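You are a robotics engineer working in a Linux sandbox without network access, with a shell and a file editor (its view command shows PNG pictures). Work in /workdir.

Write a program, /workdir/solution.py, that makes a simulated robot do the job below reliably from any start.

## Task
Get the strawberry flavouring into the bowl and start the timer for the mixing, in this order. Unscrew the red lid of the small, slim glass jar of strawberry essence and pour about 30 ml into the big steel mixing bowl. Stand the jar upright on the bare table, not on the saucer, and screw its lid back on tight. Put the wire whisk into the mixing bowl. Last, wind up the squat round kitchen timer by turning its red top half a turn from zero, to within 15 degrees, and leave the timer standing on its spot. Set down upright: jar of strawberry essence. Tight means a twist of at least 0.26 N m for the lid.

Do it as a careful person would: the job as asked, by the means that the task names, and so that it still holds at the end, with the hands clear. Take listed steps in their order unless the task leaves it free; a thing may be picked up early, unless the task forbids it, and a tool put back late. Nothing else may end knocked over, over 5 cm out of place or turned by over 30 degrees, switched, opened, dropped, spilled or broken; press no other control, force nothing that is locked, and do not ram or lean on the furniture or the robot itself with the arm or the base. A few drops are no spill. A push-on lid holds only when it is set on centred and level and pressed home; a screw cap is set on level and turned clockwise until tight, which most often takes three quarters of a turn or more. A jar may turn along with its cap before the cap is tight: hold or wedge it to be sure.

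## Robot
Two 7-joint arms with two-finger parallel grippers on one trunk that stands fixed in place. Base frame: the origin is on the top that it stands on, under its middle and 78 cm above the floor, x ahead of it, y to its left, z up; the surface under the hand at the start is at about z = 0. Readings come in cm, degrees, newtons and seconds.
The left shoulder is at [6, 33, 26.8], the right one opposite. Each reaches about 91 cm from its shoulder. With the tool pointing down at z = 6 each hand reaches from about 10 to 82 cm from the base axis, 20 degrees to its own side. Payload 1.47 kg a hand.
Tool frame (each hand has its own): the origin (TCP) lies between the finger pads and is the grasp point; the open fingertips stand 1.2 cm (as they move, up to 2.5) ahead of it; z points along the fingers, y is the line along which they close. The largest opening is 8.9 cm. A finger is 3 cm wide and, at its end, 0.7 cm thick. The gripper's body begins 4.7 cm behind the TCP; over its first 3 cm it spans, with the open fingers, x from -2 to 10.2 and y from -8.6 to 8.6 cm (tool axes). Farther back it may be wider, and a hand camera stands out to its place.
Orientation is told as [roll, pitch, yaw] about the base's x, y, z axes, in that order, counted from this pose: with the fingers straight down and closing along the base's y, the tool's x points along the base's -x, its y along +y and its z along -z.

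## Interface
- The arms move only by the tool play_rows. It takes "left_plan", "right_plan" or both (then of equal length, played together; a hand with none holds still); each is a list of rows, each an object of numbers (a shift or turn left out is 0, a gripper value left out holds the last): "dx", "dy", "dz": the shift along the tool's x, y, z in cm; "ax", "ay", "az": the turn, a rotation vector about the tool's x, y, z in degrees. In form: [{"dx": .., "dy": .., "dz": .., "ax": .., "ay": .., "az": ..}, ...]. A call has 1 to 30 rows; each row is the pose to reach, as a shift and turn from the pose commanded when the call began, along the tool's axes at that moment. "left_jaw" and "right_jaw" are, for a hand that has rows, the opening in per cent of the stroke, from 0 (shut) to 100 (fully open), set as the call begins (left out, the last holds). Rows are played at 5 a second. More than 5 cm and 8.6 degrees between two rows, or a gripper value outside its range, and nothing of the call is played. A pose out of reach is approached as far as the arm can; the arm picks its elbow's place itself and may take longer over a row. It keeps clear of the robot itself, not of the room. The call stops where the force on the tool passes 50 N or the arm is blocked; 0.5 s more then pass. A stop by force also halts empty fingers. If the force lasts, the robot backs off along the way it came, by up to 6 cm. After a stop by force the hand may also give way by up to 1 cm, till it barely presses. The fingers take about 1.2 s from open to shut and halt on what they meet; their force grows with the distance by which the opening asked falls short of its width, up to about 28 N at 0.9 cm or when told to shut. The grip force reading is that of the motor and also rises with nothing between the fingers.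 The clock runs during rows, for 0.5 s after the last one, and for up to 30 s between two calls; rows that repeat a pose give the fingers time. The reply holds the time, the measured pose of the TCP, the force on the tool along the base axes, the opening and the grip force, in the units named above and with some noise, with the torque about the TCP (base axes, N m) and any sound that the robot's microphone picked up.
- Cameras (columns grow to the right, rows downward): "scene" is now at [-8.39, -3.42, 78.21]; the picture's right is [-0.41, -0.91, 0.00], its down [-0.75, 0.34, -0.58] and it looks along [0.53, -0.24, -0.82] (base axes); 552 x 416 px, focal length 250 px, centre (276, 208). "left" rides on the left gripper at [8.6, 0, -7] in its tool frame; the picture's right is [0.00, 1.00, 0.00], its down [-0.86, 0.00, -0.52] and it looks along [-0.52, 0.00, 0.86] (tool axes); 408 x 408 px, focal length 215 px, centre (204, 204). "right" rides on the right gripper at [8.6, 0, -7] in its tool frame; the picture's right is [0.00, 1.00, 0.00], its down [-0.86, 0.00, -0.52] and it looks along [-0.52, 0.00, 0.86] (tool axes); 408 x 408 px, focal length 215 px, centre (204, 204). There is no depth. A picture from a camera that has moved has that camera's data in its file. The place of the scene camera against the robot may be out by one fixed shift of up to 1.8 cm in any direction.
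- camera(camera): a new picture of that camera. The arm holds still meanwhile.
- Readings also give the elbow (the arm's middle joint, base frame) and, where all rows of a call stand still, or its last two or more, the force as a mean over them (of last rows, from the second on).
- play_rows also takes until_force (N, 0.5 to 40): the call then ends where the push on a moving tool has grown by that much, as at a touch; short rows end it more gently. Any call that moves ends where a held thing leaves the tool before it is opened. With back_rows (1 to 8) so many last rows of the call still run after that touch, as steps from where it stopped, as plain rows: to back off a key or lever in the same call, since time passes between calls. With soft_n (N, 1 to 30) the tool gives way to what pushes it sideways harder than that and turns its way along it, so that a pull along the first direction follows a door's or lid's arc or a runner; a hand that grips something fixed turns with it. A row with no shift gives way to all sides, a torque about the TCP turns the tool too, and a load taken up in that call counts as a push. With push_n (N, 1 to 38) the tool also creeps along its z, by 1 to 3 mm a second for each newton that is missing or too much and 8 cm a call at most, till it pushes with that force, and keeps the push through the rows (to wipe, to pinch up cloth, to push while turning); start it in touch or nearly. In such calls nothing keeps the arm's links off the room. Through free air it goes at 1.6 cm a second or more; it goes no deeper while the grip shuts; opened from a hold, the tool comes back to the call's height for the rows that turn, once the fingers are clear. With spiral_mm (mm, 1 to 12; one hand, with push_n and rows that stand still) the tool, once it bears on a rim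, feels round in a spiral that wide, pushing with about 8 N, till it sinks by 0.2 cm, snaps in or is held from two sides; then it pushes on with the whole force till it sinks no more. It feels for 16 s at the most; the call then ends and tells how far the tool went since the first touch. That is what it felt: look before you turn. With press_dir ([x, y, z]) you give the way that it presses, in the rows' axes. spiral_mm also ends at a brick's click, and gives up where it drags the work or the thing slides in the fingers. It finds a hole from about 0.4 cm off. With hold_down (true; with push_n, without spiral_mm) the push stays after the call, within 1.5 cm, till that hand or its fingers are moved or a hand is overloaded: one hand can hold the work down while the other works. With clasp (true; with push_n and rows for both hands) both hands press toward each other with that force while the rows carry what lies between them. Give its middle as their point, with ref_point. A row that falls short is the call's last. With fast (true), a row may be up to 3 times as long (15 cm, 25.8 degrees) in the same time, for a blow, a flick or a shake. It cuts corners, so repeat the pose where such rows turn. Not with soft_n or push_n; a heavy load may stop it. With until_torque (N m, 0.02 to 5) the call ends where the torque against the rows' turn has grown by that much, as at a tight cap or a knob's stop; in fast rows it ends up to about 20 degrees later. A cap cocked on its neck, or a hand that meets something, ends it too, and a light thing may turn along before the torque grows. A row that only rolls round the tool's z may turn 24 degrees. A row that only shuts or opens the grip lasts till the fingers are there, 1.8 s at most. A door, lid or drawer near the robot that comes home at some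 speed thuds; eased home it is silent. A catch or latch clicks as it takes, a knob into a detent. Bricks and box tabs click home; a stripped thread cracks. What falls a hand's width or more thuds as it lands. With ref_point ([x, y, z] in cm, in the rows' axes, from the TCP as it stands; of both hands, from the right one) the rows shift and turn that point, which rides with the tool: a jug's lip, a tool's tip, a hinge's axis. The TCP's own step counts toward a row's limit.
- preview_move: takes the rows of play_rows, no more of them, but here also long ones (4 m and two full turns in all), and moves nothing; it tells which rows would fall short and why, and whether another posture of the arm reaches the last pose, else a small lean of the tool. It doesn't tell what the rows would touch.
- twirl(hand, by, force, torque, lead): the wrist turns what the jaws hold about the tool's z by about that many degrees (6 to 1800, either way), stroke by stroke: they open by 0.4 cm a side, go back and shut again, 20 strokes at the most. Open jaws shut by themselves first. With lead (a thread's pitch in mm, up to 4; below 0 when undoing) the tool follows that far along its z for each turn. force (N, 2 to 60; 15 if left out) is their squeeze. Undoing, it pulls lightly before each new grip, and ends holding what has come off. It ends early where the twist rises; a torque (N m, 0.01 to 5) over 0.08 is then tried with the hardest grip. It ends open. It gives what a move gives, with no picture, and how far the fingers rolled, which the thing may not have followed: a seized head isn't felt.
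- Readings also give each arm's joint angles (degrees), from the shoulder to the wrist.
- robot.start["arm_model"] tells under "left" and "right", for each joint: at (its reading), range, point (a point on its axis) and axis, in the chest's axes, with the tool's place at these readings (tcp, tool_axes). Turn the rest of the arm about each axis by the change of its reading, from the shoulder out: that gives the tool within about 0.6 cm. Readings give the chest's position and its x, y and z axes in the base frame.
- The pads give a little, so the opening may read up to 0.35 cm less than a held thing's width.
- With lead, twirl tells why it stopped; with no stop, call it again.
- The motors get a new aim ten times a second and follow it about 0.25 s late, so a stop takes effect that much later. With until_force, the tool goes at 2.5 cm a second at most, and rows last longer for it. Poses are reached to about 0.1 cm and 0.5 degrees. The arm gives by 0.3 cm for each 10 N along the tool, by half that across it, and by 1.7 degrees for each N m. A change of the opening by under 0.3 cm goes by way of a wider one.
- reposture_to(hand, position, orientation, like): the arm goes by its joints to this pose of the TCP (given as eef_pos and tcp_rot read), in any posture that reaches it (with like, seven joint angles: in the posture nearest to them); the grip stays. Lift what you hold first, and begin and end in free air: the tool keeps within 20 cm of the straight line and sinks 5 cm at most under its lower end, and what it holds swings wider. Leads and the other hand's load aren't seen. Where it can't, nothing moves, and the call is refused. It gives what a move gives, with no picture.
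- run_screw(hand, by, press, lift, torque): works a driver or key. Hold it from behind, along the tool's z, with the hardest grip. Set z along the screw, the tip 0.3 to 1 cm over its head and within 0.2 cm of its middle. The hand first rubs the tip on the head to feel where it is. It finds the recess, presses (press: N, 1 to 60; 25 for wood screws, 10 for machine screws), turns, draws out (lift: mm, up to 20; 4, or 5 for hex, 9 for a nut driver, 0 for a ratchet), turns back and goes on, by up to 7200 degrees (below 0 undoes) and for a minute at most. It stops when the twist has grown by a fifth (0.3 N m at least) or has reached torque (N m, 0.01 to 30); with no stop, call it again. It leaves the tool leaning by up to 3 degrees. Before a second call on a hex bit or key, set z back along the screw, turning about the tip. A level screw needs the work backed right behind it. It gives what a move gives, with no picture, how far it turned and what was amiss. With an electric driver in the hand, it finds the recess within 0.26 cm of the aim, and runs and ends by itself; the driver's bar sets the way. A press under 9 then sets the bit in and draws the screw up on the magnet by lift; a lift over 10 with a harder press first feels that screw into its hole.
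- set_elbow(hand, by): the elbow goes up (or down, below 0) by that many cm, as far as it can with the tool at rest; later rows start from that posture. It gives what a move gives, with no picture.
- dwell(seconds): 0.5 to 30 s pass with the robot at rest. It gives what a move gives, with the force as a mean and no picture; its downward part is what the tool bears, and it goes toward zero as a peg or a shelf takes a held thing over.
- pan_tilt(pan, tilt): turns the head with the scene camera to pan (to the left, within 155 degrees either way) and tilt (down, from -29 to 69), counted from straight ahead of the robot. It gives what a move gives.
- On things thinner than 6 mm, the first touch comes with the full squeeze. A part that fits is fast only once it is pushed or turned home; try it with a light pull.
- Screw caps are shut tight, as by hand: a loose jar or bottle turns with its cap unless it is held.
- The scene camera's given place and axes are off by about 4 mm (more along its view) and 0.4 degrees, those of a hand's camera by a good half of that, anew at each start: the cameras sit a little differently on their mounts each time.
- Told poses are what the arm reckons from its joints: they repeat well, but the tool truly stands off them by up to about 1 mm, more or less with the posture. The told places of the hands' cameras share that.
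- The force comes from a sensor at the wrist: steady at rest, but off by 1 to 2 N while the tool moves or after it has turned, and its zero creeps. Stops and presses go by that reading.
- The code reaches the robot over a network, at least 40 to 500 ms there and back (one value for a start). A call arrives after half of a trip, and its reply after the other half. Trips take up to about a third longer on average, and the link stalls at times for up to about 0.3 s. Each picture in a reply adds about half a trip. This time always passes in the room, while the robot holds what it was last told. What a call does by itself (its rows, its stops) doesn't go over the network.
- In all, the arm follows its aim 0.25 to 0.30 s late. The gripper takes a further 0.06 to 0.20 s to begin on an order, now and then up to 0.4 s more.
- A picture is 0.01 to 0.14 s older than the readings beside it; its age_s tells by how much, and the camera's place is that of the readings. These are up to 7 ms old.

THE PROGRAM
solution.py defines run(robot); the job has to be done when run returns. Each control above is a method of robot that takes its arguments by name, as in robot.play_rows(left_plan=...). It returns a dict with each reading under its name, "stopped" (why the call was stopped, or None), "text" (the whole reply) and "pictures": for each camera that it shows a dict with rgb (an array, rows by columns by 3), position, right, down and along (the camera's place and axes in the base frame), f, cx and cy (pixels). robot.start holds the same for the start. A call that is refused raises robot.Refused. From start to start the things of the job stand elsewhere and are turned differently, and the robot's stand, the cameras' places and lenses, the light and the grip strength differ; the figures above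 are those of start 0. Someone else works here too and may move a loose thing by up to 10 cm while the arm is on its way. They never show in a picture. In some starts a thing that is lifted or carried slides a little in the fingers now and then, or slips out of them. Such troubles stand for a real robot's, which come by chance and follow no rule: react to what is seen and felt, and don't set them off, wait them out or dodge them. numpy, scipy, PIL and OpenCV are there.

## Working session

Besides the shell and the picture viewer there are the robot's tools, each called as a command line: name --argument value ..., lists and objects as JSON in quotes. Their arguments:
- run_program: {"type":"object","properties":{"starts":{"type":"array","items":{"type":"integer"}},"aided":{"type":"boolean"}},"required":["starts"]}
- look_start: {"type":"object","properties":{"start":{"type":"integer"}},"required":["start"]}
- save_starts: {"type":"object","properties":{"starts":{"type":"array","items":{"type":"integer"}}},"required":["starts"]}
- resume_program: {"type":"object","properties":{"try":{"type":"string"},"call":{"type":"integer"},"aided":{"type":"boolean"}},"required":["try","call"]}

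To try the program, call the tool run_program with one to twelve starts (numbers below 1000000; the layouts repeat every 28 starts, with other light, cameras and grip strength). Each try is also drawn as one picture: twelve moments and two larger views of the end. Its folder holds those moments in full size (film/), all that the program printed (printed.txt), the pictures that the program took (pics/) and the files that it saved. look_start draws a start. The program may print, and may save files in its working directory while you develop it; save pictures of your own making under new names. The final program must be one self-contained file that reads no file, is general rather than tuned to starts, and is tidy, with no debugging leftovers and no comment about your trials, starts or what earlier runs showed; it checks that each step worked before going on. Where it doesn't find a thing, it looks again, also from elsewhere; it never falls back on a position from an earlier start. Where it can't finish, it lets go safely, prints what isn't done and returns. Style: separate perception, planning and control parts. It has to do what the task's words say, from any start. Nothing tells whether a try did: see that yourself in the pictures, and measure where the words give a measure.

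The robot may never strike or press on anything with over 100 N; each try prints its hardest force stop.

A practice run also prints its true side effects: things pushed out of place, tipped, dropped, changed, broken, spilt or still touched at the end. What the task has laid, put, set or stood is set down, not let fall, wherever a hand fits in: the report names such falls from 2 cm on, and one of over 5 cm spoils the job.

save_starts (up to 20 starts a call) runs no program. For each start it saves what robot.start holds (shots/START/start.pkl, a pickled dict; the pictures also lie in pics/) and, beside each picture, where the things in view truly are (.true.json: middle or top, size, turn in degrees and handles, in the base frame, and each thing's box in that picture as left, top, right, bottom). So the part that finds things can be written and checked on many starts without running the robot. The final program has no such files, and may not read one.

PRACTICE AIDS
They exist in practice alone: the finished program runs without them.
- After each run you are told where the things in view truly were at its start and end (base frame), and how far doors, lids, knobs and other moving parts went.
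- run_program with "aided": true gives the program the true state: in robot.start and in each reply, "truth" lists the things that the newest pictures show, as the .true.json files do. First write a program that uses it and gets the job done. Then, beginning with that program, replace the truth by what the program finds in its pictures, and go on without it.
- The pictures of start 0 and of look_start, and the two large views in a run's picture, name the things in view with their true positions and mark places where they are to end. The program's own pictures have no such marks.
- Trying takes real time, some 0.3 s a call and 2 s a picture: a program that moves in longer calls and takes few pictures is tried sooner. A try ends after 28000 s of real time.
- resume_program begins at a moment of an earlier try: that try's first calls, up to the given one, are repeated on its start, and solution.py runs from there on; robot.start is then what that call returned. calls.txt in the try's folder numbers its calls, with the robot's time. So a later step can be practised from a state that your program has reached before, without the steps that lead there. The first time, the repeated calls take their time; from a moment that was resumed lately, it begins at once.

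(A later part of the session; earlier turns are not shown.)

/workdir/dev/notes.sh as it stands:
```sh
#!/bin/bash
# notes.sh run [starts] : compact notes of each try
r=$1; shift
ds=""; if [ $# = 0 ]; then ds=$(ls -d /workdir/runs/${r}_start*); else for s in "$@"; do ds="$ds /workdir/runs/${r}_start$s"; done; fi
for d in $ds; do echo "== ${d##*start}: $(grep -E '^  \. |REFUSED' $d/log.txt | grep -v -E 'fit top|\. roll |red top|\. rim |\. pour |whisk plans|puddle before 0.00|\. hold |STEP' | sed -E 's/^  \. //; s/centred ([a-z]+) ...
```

```bash
cd /workdir; dev/notes.sh 024; cat runs/024_start109/log.txt | cut -c1-150 | sed -E 's/ q\[.*//' | sed -n '/ raise /,$p' | grep -v "fit top\|T dial\|T timer\|T bowl\|T whisk\|T saucer" | head -75
```

```text
== 109: lying [28.48 -18.86 2.55] 288 0.62;lying fit [28.7 -18.9 2.55] 284;search True;raise left 12 (array([27.5, -4. , 0. ]), -140);lying [28.33 -18.69 3. ] -76 0.69;lying fit [28.33 -18.69 3. ] -74;lying grasp [-0.03 0.02 -0.02];LOST the left hand lost what it held;lying [29.06 -17.72 2.55] 288 0.55;lying fit [29.06 -17.72 2.55] 284;raise left 12 (array([27.5, -4. , 0. ]), -140);lying [28.98 -17.43 3. ] -76 0.75;lying fit [28.89 -17.45 3. ] -76;lying grasp [-0.05 0.1 -0.02];stood [-0.05 0.1 -0.29];c-jar;res 0.08;c-jar;res 0.02;pull 220 -6.87;pull 275 -3.19;pull 330 -0.17;lid on 0.10 0;
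  . raise left 12.00 (array([27.5, -4. ,  0. ]), -140)
17 79.7 repo  R [39.68,-36.75,37.2] [0.4,0.1,-179.4] w8.83 g0.2 F[-0.1,0.1,0.2] M[0.0,-0.02,0.01]
    T lid [29.4, -22.9, 3.2] -152.0 87
    T lid [69.7, 35.0, 9.5] -100.0 0
    T lid [67.2, 43.0, 9.5] -85.0 0
18 82.2 repo  L [25.45,-11.09,33.97] [0.0,-12.0,104.0] w8.9 g0.0 F[0.0,0.3,0.4] M[-0.18,0.03,0.14]
    T lid [29.4, -22.9, 3.2] -152.0 87
19 84.6 play {'left_jaw': 100.0} L [28.65,-18.81,21.05] [0.0,-12.0,104.0] w8.9 g0.1 F[0.0,0.4,0.1] M[-0.19,0.03,0.15]
20 pic left
  . lying [ 28.33 -18.69   3.  ] -76.00 0.69
  . lying fit [ 28.33 -18.69   3.  ] -74.00
21 87.3 play {'left_jaw': 72.07} L [28.33,-18.61,9.82] [0.0,-12.2,106.1] w6.4 g0.1 F[0.02,-0.09,-0.26] M[-0.15,0.06,0.15]
22 91.2 play {'until_force': 5} L [28.29,-18.63,3.76] [0.0,-12.3,106.1] w6.4 g0.1 F[-0.4,0.0,0.0] M[0.0,-0.06,-0.02]
  . lying grasp [-0.03  0.02 -0.02]
23 93.2 play {'left_jaw': 0.0} L [28.3,-18.62,3.78] [0.0,-12.3,106.1] w4.16 g27.2 F[-0.37,0.06,0.17] M[-0.01,-0.05,-0.01]
    T jar [28.3, -18.6, 3.0] -151.0 87
    T lid [29.5, -22.8, 3.2] -151.0 87
24 95.7 play  L [28.3,-18.66,9.81] [-0.1,-12.0,106.1] w0.0 g23.2 F[-0.3,-0.2,0.2] M[0.01,-0.05,-0.01]
    STOP stopped in row 6 (left hand): the held thing left the tool; the commanded pose is now the measured one
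    T jar [28.8, -17.4, 2.8] -165.0 90
    T lid [29.9, -21.7, 2.8] -165.0 90
25 97.5 play {'left_jaw': 61.94} L [28.3,-18.67,9.8] [-0.1,-12.0,106.1] w5.44 g0.0 F[-0.36,-0.11,0.19] M[0.03,-0.06,-0.02]
  . LOST the left hand lost what it held
26 99.1 play  L [28.29,-18.67,21.04] [-0.1,-11.9,106.1] w5.44 g0.1 F[-0.2,0.1,-0.2] M[-0.01,-0.02,-0.02]
27 101.3 play  L [25.16,-11.17,34.01] [-0.1,-12.0,106.1] w5.44 g0.1 F[-0.4,-0.1,0.1] M[0.01,-0.05,-0.02]
28 104.2 repo  L [39.74,36.68,37.25] [-0.7,-0.1,179.3] w5.44 g0.1 F[-0.3,0.1,0.2] M[-0.05,-0.03,0.02]
    T lid [67.2, 43.0, 9.5] -85.0 0
    T lid [69.7, 35.0, 9.5] -100.0 0
29 108.5 repo  L [22.03,19.91,38.02] [0.0,0.2,0.1] w5.44 g0.0 F[0.3,0.0,0.0] M[0.13,0.01,-0.15]
    T lid [29.9, -21.7, 2.8] -165.0 90
30 109.7 play {'left_jaw': 100.0} L [21.98,20.02,38.02] [-0.2,-0.3,0.1] w8.83 g0.0 F[-0.2,-0.1,0.0] M[0.15,-0.06,-0.15]
31 113.9 repo  R [21.96,-20.01,38.02] [0.0,0.0,-0.1] w8.83 g0.1 F[-0.8,-0.4,-5.6] M[0.07,-0.15,0.04]
32 114.9 play {'right_jaw': 100.0} R [22.05,-20.0,38.03] [0.1,0.0,-0.1] w8.83 g0.1 F[-0.8,-0.2,-6.0] M[0.05,-0.14,0.04]
33 pic left
34 pic right
35 pic scene
36 119.9 repo  L [52.04,13.89,38.05] [-0.1,8.1,169.9] w8.83 g0.1 F[0.0,-0.2,0.4] M[0.01,0.03,0.03]
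    T lid [69.7, 35.0, 9.5] -100.0 0
37 121.0 play {'left_jaw': 100.0} L [51.96,14.04,38.07] [-0.1,8.1,169.9] w8.83 g0.0 F[-0.1,-0.2,0.2] M[0.0,0.0,0.03]
    T lid [29.9, -21.7, 2.8] -165.0 90
    T lid [69.7, 35.0, 9.5] -100.0 0
38 124.7 repo  R [54.01,-18.08,38.04] [0.1,7.9,-170.1] w8.83 g0.2 F[-0.4,0.2,-0.3] M[-0.04,-0.05,-0.01]
    T lid [29.9, -21.7, 2.8] -165.0 90
    T lid [67.2, 43.0, 9.5] -85.0 0
39 125.8 play {'right_jaw': 100.0} R [53.95,-17.91,38.01] [0.1,7.9,-169.9] w8.83 g0.0 F[-0.2,0.2,-0.1] M[-0.04,-0.02,0.0]
    T lid [69.7, 35.0, 9.5] -100.0 0
    T lid [29.9, -21.7, 2.8] -165.0 90
    T lid [67.2, 43.0, 9.5] -85.0 0
40 pic left
    T lid [69.7, 35.0, 9.5] -100.0 0
    T lid [29.9, -21.7, 2.8] -165.0 90
    T lid [67.2, 43.0, 9.5] -85.0 0
41 pic right
    T lid [69.7, 35.0, 9.5] -100.0 0
    T lid [29.9, -21.7, 2.8] -165.0 90
    T lid [67.2, 43.0, 9.5] -85.0 0
  . lying [ 29.06 -17.72   2.55] 288 0.55
  . lying fit [ 29.06 -17.72   2.55] 284
  . raise left 12.00 (array([27.5, -4. ,  0. ]), -140)
42 132.7 repo  R [39.71,-36.76,37.16] [0.6,0.0,-179.1] w8.83 g0.1 F[0.0,0.2,0.4] M[-0.04,0.0,0.0]
    T lid [29.9, -21.7, 2.8] -165.0 90
    T lid [69.7, 35.0, 9.5] -100.0 0
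    T lid [67.2, 43.0, 9.5] -85.0 0
43 135.1 repo  L [26.13,-10.76,33.99] [0.1,-11.8,103.9] w8.83 g0.1 F[-0.1,0.0,0.2] M[0.01,0.0,0.0]
    T lid [29.9, -21.7, 2.8] -165.0 90
44 137.5 play {'left_jaw': 100.0} L [29.03,-17.67,21.02] [-0.2,-12.3,103.9] w8.83 g0.1 F[-0.1,-0.3,0.0] M[0.05,0.0,-0.01]
45 pic left
  . lying [ 28.98 -17.43   3.  ] -76.00 0.75
  . lying fit [ 28.89 -17.45   3.  ] -76.00
46 140.3 play {'left_jaw': 72.07} L [28.8,-17.38,9.79] [-0.2,-12.4,103.9] w6.43 g0.1 F[-0.04,-0.3,-0.18] M[0.0,0.0,0.0]
47 144.2 play {'until_force': 5} L [28.83,-17.32,3.76] [-0.2,-12.4,103.9] w6.43 g0.1 F[-0.2,0.0,-0.2] M[0.01,-0.02,-0.01]
  . lying grasp [-0.05  0.1  -0.02]
48 146.3 play {'left_jaw': 0.0} L [28.81,-17.34,3.78] [-0.1,-12.3,103.9] w4.29 g27.4 F[-0.28,0.01,-0.01] M[-0.01,-0.03,0.0]
    T jar [28.8, -17.5, 2.8] -166.0 90
    T lid [29.9, -21.8, 2.8] -166.0 90
```

```bash
cd /workdir; ls dev dev/src; wc -l dev/src/*.py; cat dev/build.sh
```

```text
dev:
base.py
build.sh
c1.py
c2.py
common.py
crop.py
ds.py
ed.py
kin.py
last.sh
mont.py
notes.sh
only_raise.py
only_whisk.py
pics.py
slides.py
src
src_023
t_find.py
t_hull.py
t_inb.py
t_lat.py
t_lat2.py
t_lv.py
t_lv2.py
t_ly.py
t_ly2.py
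t_ly3.py
t_neck.py
t_pick.py
t_plan.py
t_red.py
t_red2.py
t_red3.py
t_tab.py
t_wh.py
t_wh2.py
t_wh3.py
t_wh4.py
v1.py
v2.py
wrap.py
x1.py
x2.py
x3.py
x4.py
x5.py
x6.py
x7.py

dev/src:
00_head.py
01_dev.py
05_things.py
10_geometry.py
20_body.py
30_view.py
40_table.py
50_plan.py
60_arm.py
70_job.py
   12 dev/src/00_head.py
    7 dev/src/01_dev.py
   15 dev/src/05_things.py
   97 dev/src/10_geometry.py
  139 dev/src/20_body.py
  356 dev/src/30_view.py
   92 dev/src/40_table.py
  301 dev/src/50_plan.py
  192 dev/src/60_arm.py
  573 dev/src/70_job.py
 1784 total
#!/bin/bash
# build.sh dev | final
cd /workdir
if [ "$1" = final ]; then cat dev/src/*.py | grep -v '# DEV$' > solution.py; else cat dev/src/*.py dev/wrap.py > solution.py; fi
python -m py_compile solution.py && wc -l solution.py
```

```bash
cd /workdir; cat dev/src/00_head.py dev/src/01_dev.py dev/src/05_things.py dev/src/10_geometry.py dev/src/20_body.py
```

```text
import contextlib
import copy
import math
from collections import namedtuple
from functools import partial

import cv2
import numpy as np
from numpy.linalg import norm
from scipy import ndimage, optimize
from scipy.spatial.transform import Rotation

LOG = []  # DEV
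def note(*a):  # DEV
    with np.printoptions(precision=2, suppress=True, linewidth=250):  # DEV
        line = ' '.join('%.2f' % x if isinstance(x, float) else str(x) for x in a)  # DEV
    LOG.append(line)  # DEV
    if LOGFILE: print('  .', line, file=LOGFILE[0], flush=True)  # DEV
LOGFILE = []  # DEV
# ---------------------------------------------------------------- the things (cm, degrees, N m)

JAR_RADIUS, JAR_HEIGHT, MOUTH_RADIUS = 2.15, 10.0, 1.6
LID_RADIUS, LID_HEIGHT, CAPPED_HEIGHT = 1.95, 1.8, 10.4
LID_RINGS = ((0.0, 1.75), (-0.2, 1.95), (-1.8, 1.95))     # (height from the top, radius)
THREAD_PITCH, LOOSE_LID = 0.3, 0.25                       # a loose lid sits this much higher than a tight one
SAUCER_RADIUS, SAUCER_FLOOR, SAUCER_RIM = 7.5, 0.6, 2.0
BOWL_RADIUS, BOWL_HEIGHT, BOWL_FLOOR = 12.9, 12.5, 0.7
TIMER_RADIUS, TIMER_HEIGHT = 3.1, 5.9
TIMER_RINGS = ((0.0, 2.0), (-0.4, 2.75), (-1.0, 3.1))
WHISK_HANDLE, HANDLE_RADIUS, HANDLE_HEIGHT = 11.2, 1.1, 1.4
WHISK_TIP, HEAD_RADIUS = 22.4, 2.75                       # the tip is counted from the handle's middle
WHISK_PITCH = 4.5                                         # lying on the table, its head is the higher end
CLUTTER_HEIGHT = 6.0

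# ---------------------------------------------------------------- geometry

UP = np.array([0.0, 0.0, 1.0])
FINGERS_DOWN = np.diag([-1.0, 1.0, -1.0])
Pose = namedtuple("Pose", "p R")


class Trouble(Exception):
    """A step did not work out; the message says what was seen or felt."""


class Lost(Trouble):
    """A thing is not at its last place, and has to be looked for."""


class Slipped(Lost):
    """A thing has left the fingers that held it."""


def turn(rotvec):
    return Rotation.from_rotvec(np.asarray(rotvec, float), degrees=True).as_matrix()


def rotvec(R):
    return Rotation.from_matrix(R).as_rotvec(degrees=True)


def wrap(angle):
    return (angle + 180.0) % 360.0 - 180.0


def heading(angle):
    """Level unit vector(s) at this azimuth."""
    a = np.radians(angle)
    return np.stack([np.cos(a), np.sin(a), np.zeros_like(a)], -1)


def tilted(bearing, dip):
    """The unit vector along a bearing that dips below the level."""
    return heading(bearing) * math.cos(math.radians(dip)) - UP * math.sin(math.radians(dip))


def azimuth(v):
    return math.degrees(math.atan2(v[1], v[0]))


def at(place, z):
    return np.array([place[0], place[1], z], float)


def gap(a, b):
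    """Distance of two places, seen from above."""
    return math.hypot(a[0] - b[0], a[1] - b[1])


def downward(yaw):
    """Fingers down; the hand's camera stands out toward the azimuth yaw + 180."""
    return turn(UP * yaw) @ FINGERS_DOWN


def sideways(bearing, dip):
    """Fingers along the bearing and dipping below the level, camera on top."""
    return turn(heading(bearing + 90) * (dip - 90)) @ downward(bearing + 180)


def lathe(place, rings):
    """Points on level circles, given as (height, radius), round an upright axis."""
    return np.vstack([at(place, z) + heading(np.arange(0, 360, 5.0)) * radius for z, radius in rings])


def shifted(pose, by):
    return Pose(pose.p + by, pose.R)


def between(start, waypoints, step, angle):
    """Poses through the waypoints, at most step cm and angle degrees apart."""
    poses = []
    for end in waypoints:
        swing = rotvec(start.R.T @ end.R)
        n = max(1, math.ceil(max(norm(end.p - start.p) / step, norm(swing) / angle)))
        poses += [Pose(start.p + (end.p - start.p) * i / n, start.R @ turn(swing * i / n))
                  for i in range(1, n + 1)]
        start = end
    return poses


def rolling(point, first, last, step, lead=0.0):
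    """Poses of a hand that points down and rolls from yaw to yaw, rising by lead cm for each left turn."""
    yaws = np.linspace(first, last, 1 + max(1, math.ceil(abs(last - first) / step)))[1:]
    return [Pose(point + UP * lead * (yaw - first) / 360, downward(yaw)) for yaw in yaws]


def pose_in(reading, hand):
    R = Rotation.from_euler("xyz", reading[hand + "_tcp_rot"], degrees=True).as_matrix()
    return Pose(np.array(reading[hand + "_eef_pos"], float), R @ FINGERS_DOWN)


# ---------------------------------------------------------------- the robot's body

HANDS = ("left", "right")
FULL_OPENING = 8.88
JOINT_MARGIN = np.array([8, 8, 8, 2, 8, 8, 8])


def finger_reach(opening):
    """How far the fingertips stand ahead of the TCP."""
    return float(np.interp(opening, [2.2, 4.4, 6.2, FULL_OPENING], [2.5, 2.38, 2.05, 1.2]))


def hand_balls(opening):
    """The hand as balls (x, y, z, radius) in the tool frame."""
    tip, half = finger_reach(opening), opening / 2
    balls = [(8.85, 0, -7.5, 1.8), (6, 0, -9, 1.3), (0, 0, -7, 2.6)]
    for s in (-1, 1):
        balls += [(x, s * (half + 0.45), tip - z, 0.8) for x in (-0.8, 0.8) for z in (0.7, 2, 3.3)]
        balls += [(0, s * (half + 1.3), tip - 4.7, 1.5), (0, s * (half + 2.6), -4.6, 1.6),
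                  (0, s * 3.2, -7, 2.6), (0, s * 1.5, -10, 3.7)]
    balls += [(0, 0, -z, 4.3) for z in range(13, 27, 3)]
    return np.array(balls, float)


def placed(balls, pose):
    return np.column_stack([balls[:, :3] @ pose.R.T + pose.p, balls[:, 3]])


def rod(a, b, radius):
    n = 2 + int(norm(np.subtract(b, a)) / (0.6 * radius))
    return np.column_stack([np.linspace(a, b, n), np.full(n, radius)])


def ball_gap(a, b):
    return (norm(a[:, None, :3] - b[None, :, :3], axis=-1) - a[:, None, 3] - b[None, :, 3]).min()


def post(place, radius, height):
    """An upright cylinder that stands on the table."""
    return [place[0], place[1], radius, height]


def post_gap(balls, posts):
    aside = norm(balls[:, None, :2] - posts[:, :2], axis=-1) - posts[:, 2]
    above = balls[:, None, 2] - posts[:, 3]
    outside = np.hypot(np.maximum(aside, 0), np.maximum(above, 0)) + np.minimum(np.maximum(aside, above), 0)
    return (outside - balls[:, 3:]).min(initial=99.0)


class Linkage:
    """Forward and inverse kinematics of one arm."""

    def __init__(self, start, hand):
        model, chest = start["arm_model"][hand], np.array(start["chest position"], float)
        self.told = np.array(model["at"], float)
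        self.low, self.high = np.array(model["range"], float).T
        self.points = np.array(model["point"], float) + chest
        self.axes = np.array(model["axis"], float)
        self.axes /= norm(self.axes, axis=1)[:, None]
        self.skews = [np.cross(np.eye(3), axis) for axis in self.axes]
        u, _, v = np.linalg.svd(np.array(model["tool_axes"], float).T)
        self.tool = Pose(np.array(model["tcp"], float) + chest, u @ v)
        self.shoulder = self.points[0]
        self.sense = -np.sign(self.axes[6] @ self.tool.R[:, 2])

    def yaw(self, pose, q):
        """The yaw of a hand that points down, counted on with the last joint so that it does not wrap."""
        near = azimuth(pose.p - self.shoulder) + 180 + self.sense * q[6]
        return near + wrap(azimuth(pose.R[:, 1]) - 90 - near)

    def forward(self, q):
        """The tool's pose, and a point and the axis of each joint."""
        R, t, points, axes = np.eye(3), np.zeros(3), np.empty((7, 3)), np.empty((7, 3))
        for i, (a, k) in enumerate(zip(np.radians(q - self.told), self.skews)):
            points[i], axes[i] = R @ self.points[i] + t, R @ self.axes[i]
            R = R + R @ k @ (math.sin(a) * np.eye(3) + (1 - math.cos(a)) * k)
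            t = points[i] - R @ self.points[i]
        return Pose(R @ self.tool.p + t, R @ self.tool.R), points, axes

    def solve(self, pose, q, easy=False):
        """Joint angles near q for a pose, or None; with easy, the elbow is drawn upward."""
        q = np.array(q, float)
        for k in range(45):
            tool, points, axes = self.forward(q)
            error = np.r_[pose.p - tool.p, 20 * np.radians(rotvec(pose.R @ tool.R.T))]
            size, easing = norm(error), easy and k < 15
            if size < 0.05 and not easing:
                return q
            J = np.vstack([np.cross(axes, tool.p - points).T, 20 * axes.T])
            inverse = J.T @ np.linalg.inv(J @ J.T + np.eye(6))
            step = np.degrees(inverse @ error) * min(1.0, 10 / max(size, 1e-9))
            if easing:
                step -= (np.eye(7) - inverse @ J)[:, 2] * 0.6 * q[2]
            q = np.clip(q + step, self.low + JOINT_MARGIN, self.high - JOINT_MARGIN)
        return None

    def follow(self, poses, q):
        """Joint angles along a path, or None where the arm cannot keep to it."""
        track = []
        for pose in poses:
            onward = self.solve(pose, q)
            if onward is None or np.abs(onward - q).max() > 50:
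                return None
            track.append(q := onward)
        return track

    def postures(self, pose):
        """Elbow-up postures for a pose, those with the most play in the wrist first."""
        reach = pose.p - 25 * pose.R[:, 2] - self.shoulder
        swing = azimuth(reach) * self.axes[0, 2]
        across = np.cross(heading(azimuth(reach)), pose.R[:, 2])[2] * self.axes[0, 2]
        found = []
        for roll in (-120, 0, 120):
            q = self.solve(pose, [swing, 0, 0, 120, 90 * across, 65, roll], easy=True)
            sound = q is not None and abs(q[2]) < 45 and q[5] > 10 and abs(q[0] - swing) < 60
            if sound and all(np.abs(q - other).max() > 30 for other in found):
                found.append(q)
        return sorted(found, key=lambda q: abs(q[4]) + abs(q[6]))

    def balls(self, q, opening):
        """The arm, from its shoulder out, as balls in the base frame."""
        tool, points, axes = self.forward(q)
        shoulder, upper, elbow, wrist = points[1:5]
        forearm = wrist + axes[4] * ((elbow - wrist) @ axes[4])
        back, halfway = tool.p - 25 * tool.R[:, 2], 0.45 * (upper - shoulder)
        hump, knee = shoulder + 7 * axes[1], elbow - 7 * axes[3]
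        return np.vstack([
            placed(hand_balls(opening), tool), rod(back, wrist, 4.6),
            rod(back - 3 * axes[5], wrist - 5 * axes[5], 4.2), rod(wrist, forearm, 5.0),
            rod(forearm, knee, 5.2), rod(knee, elbow, 5.2), rod(upper, shoulder + halfway, 5.4),
            rod(hump + halfway, hump, 5.0), rod(hump, shoulder, 5.6), rod(shoulder, at(shoulder, 2), 5.6)])


def trunk_balls():
    """The stand of the head: foot, clamp and pole."""
    return np.vstack([rod([0, 0, 0], [0, 0, 2], 5.5), rod([1, 0, 10], [-8, 0, 10], 3.3),
                      rod([-5, 0, 12], [-11, 0, 70], 2.8)])
```

```bash
cd /workdir; cat dev/src/30_view.py dev/src/40_table.py
```

```text
# ---------------------------------------------------------------- perception

TABLE = (0.0, 90.0, -45.0, 45.0)      # x and y limits of the part that is looked at
NEAR, FAR = 13.0, 35.0                # how far from its last place a thing is looked for, at first and at most


class View:
    """A picture with its camera, and which of its pixels the robot does not cover."""

    def __init__(self, picture, robot_balls):
        self.rgb = np.asarray(picture["rgb"], np.float32)
        self.eye = np.array(picture["position"], float)
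        self.axes = np.array([picture["right"], picture["down"], picture["along"]], float)
        self.f, self.centre = float(picture["f"]), np.array([picture["cx"], picture["cy"]], float) - 0.5
        height, width = self.rgb.shape[:2]
        v, u = np.mgrid[:height:2, :width:2]
        rays = np.stack([u - self.centre[0], v - self.centre[1], np.full(u.shape, self.f)], -1) @ self.axes
        self.rays = (rays / norm(rays, axis=-1, keepdims=True)).astype(np.float32)
        self.open = ~self.covered(robot_balls + [0, 0, 0, 0.35])
        top = self.rgb[self.open] if self.open.any() else self.rgb.reshape(-1, 3)
        self.rgb /= np.maximum(np.median(top, axis=0), 1.0)
        smooth = cv2.GaussianBlur(self.rgb, (0, 0), 0.7)
        self.red = self.rgb[..., 0] - self.rgb[..., 1:].max(axis=-1)
        red, green, blue = np.moveaxis(smooth / (smooth.sum(axis=-1, keepdims=True) + 0.15), -1, 0)
        self.redness = red - np.maximum(2 * green - blue, blue)
        self.warmth = (red - blue) * (red > green - 0.02)
        self.colour = np.ptp(smooth, axis=-1) / (smooth.sum(axis=-1) + 0.3)
        self.shade = np.log(smooth.mean(axis=-1) + 0.15)
        self.detail = self.shade - cv2.GaussianBlur(self.shade, (0, 0), 3.0)

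    def covered(self, balls):
        """The pixels that these balls cover."""
        mask = np.zeros(self.rays.shape[:2], bool)
        for *middle, radius in balls:
            line = (middle - self.eye).astype(np.float32)
            if norm(line) > radius + 2.0:
                mask |= self.rays @ line > math.sqrt(line @ line - radius ** 2)
        return mask.repeat(2, 0).repeat(2, 1)[:self.rgb.shape[0], :self.rgb.shape[1]]

    def without(self, posts):
        """This view with the pixels closed that show any of these posts."""
        other, mask = copy.copy(self), np.zeros(self.open.shape, np.uint8)
        for x, y, radius, height in posts:
            corners = lathe((x, y), ((0, radius + 0.5), (height + 0.3, radius + 0.5)))
            ahead = corners[(corners - self.eye) @ self.axes[2] > 1.0]
            if len(ahead) > 2:
                cv2.fillConvexPoly(mask, cv2.convexHull(np.clip(self.pixels(ahead), -9999, 9999).astype(np.int32)), 1)
        other.open = self.open & (mask == 0)
        return other

    def pixels(self, points):
        local = (np.asarray(points, float) - self.eye) @ self.axes.T
        return self.centre + self.f * local[..., :2] / np.maximum(local[..., 2:], 1e-3)

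    def read(self, image, pixels):
        """Values of an image at a 2D array of pixels, zero outside it."""
        pixels = np.clip(pixels, -10, 5000).astype(np.float32)
        return cv2.remap(image.astype(np.float32), pixels[..., 0], pixels[..., 1], cv2.INTER_LINEAR)

    def flat(self, image, points):
        """An image laid on a 2D array of points, and where it is valid there."""
        pixels = self.pixels(points)
        return self.read(image, pixels), self.read(self.open, pixels) > 0.99


def sheet(limits, z, cell):
    """A level grid of points."""
    x, y = np.meshgrid(np.arange(limits[0], limits[1], cell), np.arange(limits[2], limits[3], cell),
                       indexing="ij")
    return np.stack([x, y, np.full(x.shape, z)], -1)


def around(place, reach):
    """The limits of a square round a place, or those of the table where there is no place."""
    return TABLE if place is None else (place[0] - reach, place[0] + reach, place[1] - reach, place[1] + reach)


def within(points, limits, avoid=()):
    """Which points lie inside the limits and outside the (place, radius) circles to avoid."""
    x, y = points[..., 0], points[..., 1]
    inside = (x >= limits[0]) & (x <= limits[1]) & (y >= limits[2]) & (y <= limits[3])
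    for place, radius in avoid:
        inside &= np.hypot(x - place[0], y - place[1]) > radius
    return inside


def stencil(reach, cell):
    n = int(reach / cell) + 1
    return np.mgrid[-n:n + 1, -n:n + 1] * cell


def sweep(image, kernel):
    return cv2.filter2D(image.astype(np.float32), -1, kernel.astype(np.float32), borderType=cv2.BORDER_CONSTANT)


def peak(score, points):
    index = np.unravel_index(np.argmax(score), score.shape)
    return points[index], float(score[index])


def edge_lines(view, points, cell, faint):
    """Edge directions on a level grid as doubled angles (cos, sin), and where they are valid."""
    shade, valid = view.flat(view.shade, points)
    valid = ndimage.binary_erosion(valid, iterations=2)
    gx, gy = np.gradient(cv2.GaussianBlur(shade, (0, 0), 0.6), cell)
    weight = valid / (gx ** 2 + gy ** 2 + faint ** 2)
    return (gx ** 2 - gy ** 2) * weight, 2 * gx * gy * weight, valid


def find_red_top(views, height, radius, limits):
    """The middle of a round red top of this radius at this height, or None."""
    cell = 0.25
    points = sheet(limits, height, cell)
    r = np.hypot(*stencil(radius + 1.8, cell))
    disc, ring = r < 0.9 * radius, (r > radius + 0.4) & (r < radius + 1.5)
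    total, seen = 0.0, 0.0
    for view in views:
        red, valid = view.flat(np.clip((view.redness - 0.05) / 0.05, 0, 1), points)
        gaudy, _ = view.flat(np.clip((view.colour - 0.1) / 0.1, 0, 1), points)
        total += sweep(red * valid, disc) / disc.sum() - sweep(gaudy * valid, ring) / ring.sum()
        seen += sweep(valid, disc) / disc.sum()
    place, score = peak(total / (seen + 0.2 * len(views)), points)
    note("red top", height, place, score)  # DEV
    return place if score > 0.4 else None


def fit_red_top(view, top, rings):
    """The middle of a round red top, from its outline on the side away from the table, or None."""
    circle = heading(np.arange(0, 360, 5.0))
    shape = np.vstack([circle * radius + UP * z for z, radius in rings])
    top = np.array(top, float)
    for span in (1.2, 0.5, 0.35):
        middle, scale = view.pixels(top), view.f / ((top - view.eye) @ view.axes[2])
        upward = azimuth(view.pixels(top + UP) - middle)
        normals = heading(upward + np.linspace(-105, 105, 43))[:, :2]
        outline = view.pixels(top + shape)
        contacts = np.argmax(normals @ outline.T, axis=1)
        steps = np.linspace(-span, span, 41) * scale
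        probes = outline[contacts][:, None] + steps[None, :, None] * normals[:, None]
        profile = view.read(view.red, probes)
        inside, outside = profile[:, :8].max(axis=1), profile[:, -3:].mean(axis=1)
        level = (inside + outside) / 2
        last = np.clip(40 - np.argmax(profile[:, ::-1] > level[:, None], axis=1), 0, 39)
        a, b = (profile[np.arange(len(last)), last + k] for k in (0, 1))
        offsets = steps[last] + (steps[1] - steps[0]) * (a - level) / np.maximum(a - b, 1e-6)
        good = (inside > 0.15) & (outside < 0.4 * inside) & (view.read(view.open, probes).min(axis=1) > 0.99)
        if good.sum() < 20:
            return None
        slopes = [np.sum((view.pixels(top + shape[contacts] + 0.01 * axis) - outline[contacts]) * normals, axis=1)
                  for axis in np.eye(3)[:2]]
        A = np.column_stack([100 * slopes[0], 100 * slopes[1], np.full(len(normals), scale)])[good]
        fit = optimize.least_squares(lambda x: A @ x - offsets[good], np.zeros(3), loss="cauchy", f_scale=0.5)
        top[:2] += fit.x[:2]
    note("fit top", top, fit.x[2], np.median(np.abs(fit.fun)) / scale, good.sum())  # DEV
    return top if abs(fit.x[2]) < 0.35 and np.median(np.abs(fit.fun)) < 0.05 * scale else None


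def without_bias(sightings, yaws):
    """From sightings at two yaws: the true place, and the camera's own error, which turns with the hand."""
    first, second = (turn(UP * yaw)[:2, :2] for yaw in yaws)
    bias = at(np.linalg.solve(first - second, (sightings[0] - sightings[1])[:2]), 0.0)
    return sightings[0] - turn(UP * yaws[0]) @ bias, bias


def red_share(view, points):
    """The share of a 2D array of points that looks red."""
    return float((view.flat(view.redness, points)[0] > 0.12).mean())


def lid_share(view, jar, height):
    """How much of the near side of a lid on this jar is seen at this height."""
    side = heading(azimuth(view.eye - jar) + np.linspace(-65, 65, 27)) * LID_RADIUS
    return red_share(view, np.array([at(jar, height + dz) + side for dz in (-0.15, 0.0, 0.15)]))


def puddle_share(view, bowl):
    """How much of the bowl's floor is red."""
    return red_share(view, sheet(around(bowl, 3.0), BOWL_FLOOR, 0.3))


def neck_patterns(view, mouths):
    """What the glass of the open jar's rim and thread looks like, for each supposed middle of its mouth."""
    toward = azimuth(view.eye - mouths.mean(axis=0))
    wall = [heading(toward + np.linspace(-80, 80, 25)) * MOUTH_RADIUS + z * UP for z in np.arange(-1.6, 0, 0.07)]
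    rim = [heading(toward + np.linspace(0, 360, 50)) * (MOUTH_RADIUS + dr) for dr in np.arange(-0.4, 0.3, 0.1)]
    patterns = view.read(view.detail, view.pixels(mouths[:, None] + np.vstack(wall + rim)))
    patterns -= patterns.mean(axis=1, keepdims=True)
    return patterns / (norm(patterns, axis=1, keepdims=True) + 1e-6)


def fit_neck(view, pattern, near):
    """The middle of the mouth whose neck once showed this pattern in the same grip, or None."""
    for reach, cell in ((2.0, 0.06), (0.1, 0.02)):
        mouths = sheet(around(near, reach), JAR_HEIGHT, cell).reshape(-1, 3)
        near, score = peak(neck_patterns(view, mouths) @ pattern, mouths)
    note("neck", near, score)  # DEV
    return near if score > 0.35 else None


def find_rim(views, height, radius, limits):
    """The middle of a level round rim, or None."""
    cell = 0.4
    points = sheet(limits + np.array([-1, 1, -1, 1]) * (radius + 1), height, cell)
    x, y = stencil(radius + 1, cell)
    ring = np.exp(-0.5 * ((np.hypot(x, y) - radius + 0.2) / 0.35) ** 2)
    ring /= ring.sum()
    double = 2 * np.arctan2(y, x)
    total, seen = 0.0, 0.0
    for view in views:
        cos, sin, valid = edge_lines(view, points, cell, 0.08)
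        total += sweep(cos, ring * np.cos(double)) + sweep(sin, ring * np.sin(double))
        seen += sweep(valid, ring)
    scores = total / (seen + 0.35) * within(points, limits)
    place, score = peak(scores, points)
    note("rim", radius, place, score, np.where(norm(points - place, axis=-1) > 3, scores, 0).max())  # DEV
    return place if score > 0.3 else None


class Strip:
    """A grid laid along a direction, for means over rectangles beside each of its points."""

    def __init__(self, middle, bearing, dip, reach, cell):
        along, aside = stencil(reach, cell)[..., None]
        self.points = middle + along * tilted(bearing, dip) + aside * heading(bearing + 90)
        self.cell = cell

    def mean(self, layer, along, aside):
        size = [round((b - a) / self.cell / 2) * 2 + 1 for a, b in (aside, along)]
        shift = [-round((a + b) / self.cell / 2) for a, b in (along, aside)]
        return np.roll(cv2.blur(layer.astype(np.float32), size), shift, (0, 1))


def whisk_likeness(views, strip):
    """From afar, a whisk shows as a bright colourless bar with lengthwise edges, and wires ahead of it."""
    half, shine, layers, seen = WHISK_HANDLE / 2, 0.0, 0.0, 0.0
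    spans = ((0.4 - half, 0), (0, half - 0.4))
    for view in views:
        shade, _ = view.flat(view.shade, strip.points)
        gaudy, _ = view.flat(np.clip((view.colour - 0.06) / 0.08, 0, 1), strip.points)
        crosswise, _, valid = edge_lines(view, strip.points, strip.cell, 0.12)
        contrasts = [strip.mean(shade, span, (-0.6, 0.6)) - strip.mean(shade, span, side)
                     for span in spans for side in ((-2.0, -1.1), (1.1, 2.0))]
        whole = strip.mean(valid, (-half, half), (-2.0, 2.0)) > 0.95
        shine = np.maximum(shine, np.min(contrasts, axis=0) * whole)
        layers, seen = layers + np.array([-crosswise, gaudy * valid]), seen + valid
    lengthwise, gaudy = layers / (np.maximum(seen, 1.5) + 0.3)
    handle = np.minimum(*[strip.mean(lengthwise, span, (-1.2, 1.2)) for span in spans])
    wires = np.minimum(*[strip.mean(lengthwise, (half + a, half + a + 4), (-1.3, 1.3)) for a in (1, 5)])
    marks = np.clip([shine / 0.15, handle / 0.3, wires / 0.12], 0, 1.5)
    return marks.prod(axis=0) ** (1 / 3) - 6 * strip.mean(gaudy, (-half, half), (-3.2, 3.2))


def handle_likeness(view, strip):
    """From close by, the round steel handle shows as strong lengthwise streaks that end at its rear."""
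    half, width = WHISK_HANDLE / 2, (-0.8, 0.8)
    streaks, wires = (-edge_lines(view, strip.points, strip.cell, faint)[0] for faint in (0.7, 0.15))
    gaudy, _ = view.flat(np.clip((view.colour - 0.06) / 0.08, 0, 1), strip.points)
    body = np.sqrt(np.clip([strip.mean(streaks, span, width) for span in ((-half, 0), (0, half))], 0, 1).prod(axis=0))
    flanks = sum(strip.mean(streaks, (-half, half), side) for side in ((-2.4, -1.2), (1.2, 2.4)))
    end = strip.mean(streaks, (-half, 2.5 - half), width) - strip.mean(streaks, (-2.5 - half, -half), width)
    ahead = np.clip(strip.mean(wires, (half + 1, half + 7), (-1.3, 1.3)) / 0.2, 0, 1)
    return (body + (end - flanks) / 2) * ahead - strip.mean(gaudy, (-half, half), width)


def handle_symmetry(view, strip):
    """The handle's highlights and edges, and the wires that leave it, lie mirrored about its axis."""
    slope = np.gradient(view.flat(view.shade, strip.points)[0], strip.cell, axis=1)
    slope /= np.hypot(slope, 1.5)
    mirrored = sum(-np.roll(slope, k, 1) * np.roll(slope, -k, 1) for k in range(1, round(HANDLE_RADIUS / strip.cell)))
    return strip.mean(mirrored, (-WHISK_HANDLE / 2, WHISK_HANDLE / 2 + 4), (0, 0))


def jar_likeness(views, strip):
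    """The shut jar on its side shows in all views as a bar of red and cream, with the lid across the end ahead."""
    half, width, layers, seen = CAPPED_HEIGHT / 2, (-1.6, 1.6), 0.0, 0.0
    for view in views:
        warm, valid = view.flat(np.clip((view.warmth - 0.015) / 0.025, 0, 1), strip.points)
        red, _ = view.flat(np.clip((view.redness - 0.05) / 0.1, 0, 1), strip.points)
        gaudy, _ = view.flat(np.clip((view.colour - 0.06) / 0.08, 0, 1), strip.points)
        layers, seen = layers + np.array([warm, red, np.maximum(warm, gaudy)]) * valid, seen + valid
    warm, red, tinted = (layers / np.maximum(seen, 1)) ** 3
    body = np.minimum(*[strip.mean(warm, span, width) for span in ((-half, 0), (0, half))])
    flanks = sum(strip.mean(tinted, (-half, half), side) for side in ((-3.3, -2.3), (2.3, 3.3)))
    ends = sum(strip.mean(tinted, span, width) for span in ((-half - 2, -half - 0.5), (half + 0.5, half + 2)))
    lid = strip.mean(red, (half - LID_HEIGHT, half), width) - strip.mean(red, (1 - half, 0), width) / 2
    return np.sqrt(np.clip([body - (flanks + ends) / 3, lid], 0, 1).prod(axis=0))


def best_strip(measure, middle, reach, cell, bearings, dip=0.0):
    """The place, score and bearing at which a measure of strips is highest."""
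    found = []
    for bearing in bearings:
        strip = Strip(middle, bearing, dip, reach + WHISK_HANDLE + 5, cell)
        inside = within(strip.points, TABLE) & ~within(strip.points, TABLE, [(middle, reach)])
        found.append((*peak(np.where(inside, measure(strip), -1), strip.points), bearing))
    return max(found, key=lambda match: match[1])


def find_whisk(views):
    """The middle of the whisk's handle and the bearing of its head, anywhere on the table, or None."""
    measure = partial(whisk_likeness, views)
    place, score, bearing = best_strip(measure, at((40, 0), HANDLE_HEIGHT), 55, 0.35, range(0, 360, 8))
    note("whisk", place, bearing, score)  # DEV
    if score < 0.9:
        return None
    place, _, bearing = best_strip(measure, place, 2.0, 0.2, bearing + np.arange(-6, 7, 2))
    return place, wrap(bearing)


def fit_whisk(view, middle, axis):
    """The middle of the whisk's handle and the bearing of its head in a close view, near this line; or None."""
    measure = partial(handle_likeness, view)
    place, score, bearing = best_strip(measure, middle, NEAR, 0.2, azimuth(axis) + np.arange(-64, 65, 8))
    note("whisk fit", place, bearing, score)  # DEV
    if score < 0.22:
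        return None
    place, _, bearing = best_strip(measure, place, 1.5, 0.1, bearing + np.arange(-6, 7, 2))
    place, _, bearing = best_strip(partial(handle_symmetry, view), place, 0.5, 0.1, bearing + np.arange(-7, 8))
    return place, wrap(bearing)


def shows_whisk(view, middle, axis):
    """Whether a close view shows the whisk's handle on or close by this line."""
    bearings, dip = azimuth(axis) + np.arange(-16, 17, 4), -math.degrees(math.asin(axis[2]))
    note("in bowl", best_strip(partial(handle_likeness, view), middle, 3.5, 0.2, bearings, dip)[1])  # DEV
    return best_strip(partial(handle_likeness, view), middle, 3.5, 0.2, bearings, dip)[1] > 0.2


def find_lying_jar(views, near, reach, bearings):
    """The middle of the shut jar, if it lies on its side, and the bearing of its lid; or None."""
    measure = partial(jar_likeness, views)
    place, score, bearing = best_strip(measure, near, reach, 0.3, bearings)
    note("lying", place, bearing, score)  # DEV
    if score < 0.42:
        return None
    place, _, bearing = best_strip(measure, place, 1.0, 0.1, bearing + np.arange(-12, 13, 2))
    note("lying fit", place, bearing)  # DEV
    return place, wrap(bearing)


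def find_clutter(views, known):
    """Posts that cover whatever else lies on the table: places that no view shows smooth and colourless."""
    views, masks = [view.without(known) for view in views], []
    for view in views:
        slope = np.hypot(*np.gradient(cv2.GaussianBlur(view.shade, (0, 0), 1.0)))
        masks.append(ndimage.binary_closing(((slope > 0.025) | (view.colour > 0.075)) & view.open, iterations=2))
    ground = sheet(TABLE, 0.0, 1.0)
    solid = np.zeros(ground.shape[:2], bool)
    for z in np.arange(1.5, CLUTTER_HEIGHT):
        sights = [view.flat(mask, ground + z * UP) for view, mask in zip(views, masks)]
        busy = sum(valid & (share > 0.3) for share, valid in sights)
        solid |= (busy >= 3) & (busy == sum(valid for _, valid in sights))
    solid &= within(ground, TABLE, [(place, place[2] + 3.5) for place in known])
    solid = ndimage.binary_opening(ndimage.binary_fill_holes(solid), np.ones((2, 2)))
    return np.array([post(place, 1.2, CLUTTER_HEIGHT) for place in ground[::2, ::2][solid[::2, ::2]]]).reshape(-1, 4)



def whisk_balls(middle, axis):
    along = np.linspace(-WHISK_HANDLE / 2, WHISK_TIP - HEAD_RADIUS, 18)
    radius = np.interp(along, [WHISK_HANDLE / 2, WHISK_TIP - 6], [HANDLE_RADIUS, HEAD_RADIUS])
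    return np.column_stack([middle + along[:, None] * axis, radius])


class Table:
    """Where the things were last seen: the middles of their tops and rims, and the whisk's line.

    The lid has a place of its own only while it is laid aside. A toppled jar is told by its middle and bearing.
    """

    SIZES = {"timer": (TIMER_RADIUS, TIMER_HEIGHT), "jar": (JAR_RADIUS, CAPPED_HEIGHT + SAUCER_FLOOR),
             "lid": (LID_RADIUS, LID_HEIGHT), "saucer": (SAUCER_RADIUS, SAUCER_RIM),
             "bowl": (BOWL_RADIUS, BOWL_HEIGHT)}

    def __init__(self):
        self.timer = self.jar = self.lid = self.saucer = self.bowl = self.whisk = self.toppled = None
        self.clutter = np.zeros((0, 4))

    def missing(self):
        return [name for name in ("timer", "jar", "saucer", "bowl", "whisk") if getattr(self, name) is None]

    def posts(self, *but):
        """The known things as posts, all but the named ones."""
        posts = [post(getattr(self, name), *size) for name, size in self.SIZES.items()
                 if name not in but and getattr(self, name) is not None]
        if "whisk" not in but and self.whisk is not None:
            posts += [post(ball, ball[3], ball[2] + ball[3]) for ball in whisk_balls(*self.whisk)]
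        return np.array(posts).reshape(-1, 4)

    def obstacles(self, *but):
        return np.vstack([self.posts(*but), self.clutter])

    def put(self, name, place):
        """Takes note of a round thing's place. The jar and its lid stand higher on the saucer than beside it."""
        setattr(self, name, at(place, self.SIZES[name][1]))
        if self.jar is not None:
            self.jar = at(self.jar, self.floor(self.jar) + CAPPED_HEIGHT)
        if self.lid is not None:
            self.lid = at(self.lid, self.floor(self.lid) + LID_HEIGHT)

    def floor(self, place):
        """The height at which a small thing stands at this place."""
        return SAUCER_FLOOR * (self.saucer is not None and gap(place, self.saucer) < SAUCER_RADIUS - JAR_RADIUS)

    def find(self, name, views, near, reach=NEAR):
        """The place of a round thing in the views, or None. Things that it could be taken for are masked."""
        (radius, height), limits = self.SIZES[name], around(near, reach)
        if name in ("bowl", "saucer"):
            return find_rim([view.without(self.posts(name)) for view in views], height, radius, limits)
        views = [view.without(self.posts(name, "saucer", "bowl", "whisk")) for view in views]
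        if name == "timer":
            return find_red_top(views, height - 0.6, radius - 0.1, limits)
        return find_red_top(views, height if near is None else near[2], LID_RADIUS, limits)

    def spot(self, name, views, reach=NEAR):
        """Looks for a thing in the views, within reach of its last place if it has one; tells whether it was seen."""
        if name == "whisk":
            views = [view.without(self.posts(name, "saucer")) for view in views]
            found = find_whisk(views) if reach > NEAR else fit_whisk(views[0], *self.whisk)
            if found is not None:
                self.whisk = found[0], tilted(found[1], -WHISK_PITCH)
        else:
            if name == "saucer":
                found = None if self.jar is None else self.find(name, views, self.jar)
            else:
                found = self.find(name, views, getattr(self, name), reach)
            if found is not None:
                self.put(name, found)
        return found is not None

    def spot_toppled(self, views, reach=NEAR):
        """Tells whether the views show the shut jar on its side. It lies higher across the saucer than beside it."""
        views = [view.without(self.posts("jar", "saucer", "bowl", "whisk")) for view in views]
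        if reach > NEAR:
            found = find_lying_jar(views, at(self.jar, JAR_RADIUS + 0.4), reach, range(0, 360, 12))
        else:
            found = find_lying_jar(views, self.toppled[0], reach, self.toppled[1] + np.arange(-48, 49, 12))
        self.toppled = found and (at(found[0], JAR_RADIUS + 0.85 * (gap(found[0], self.saucer) < SAUCER_RADIUS)),
                                  found[1])
        return found is not None

    def refresh(self, views, *names):
        """Takes note of things that have been moved. One that is not seen is taken to be where it was."""
        for name in names:
            found = self.find(name, views, getattr(self, name))
            if found is not None and gap(found, getattr(self, name)) > 3.0:
                note("MOVED", name, found)  # DEV
                self.put(name, found)
```

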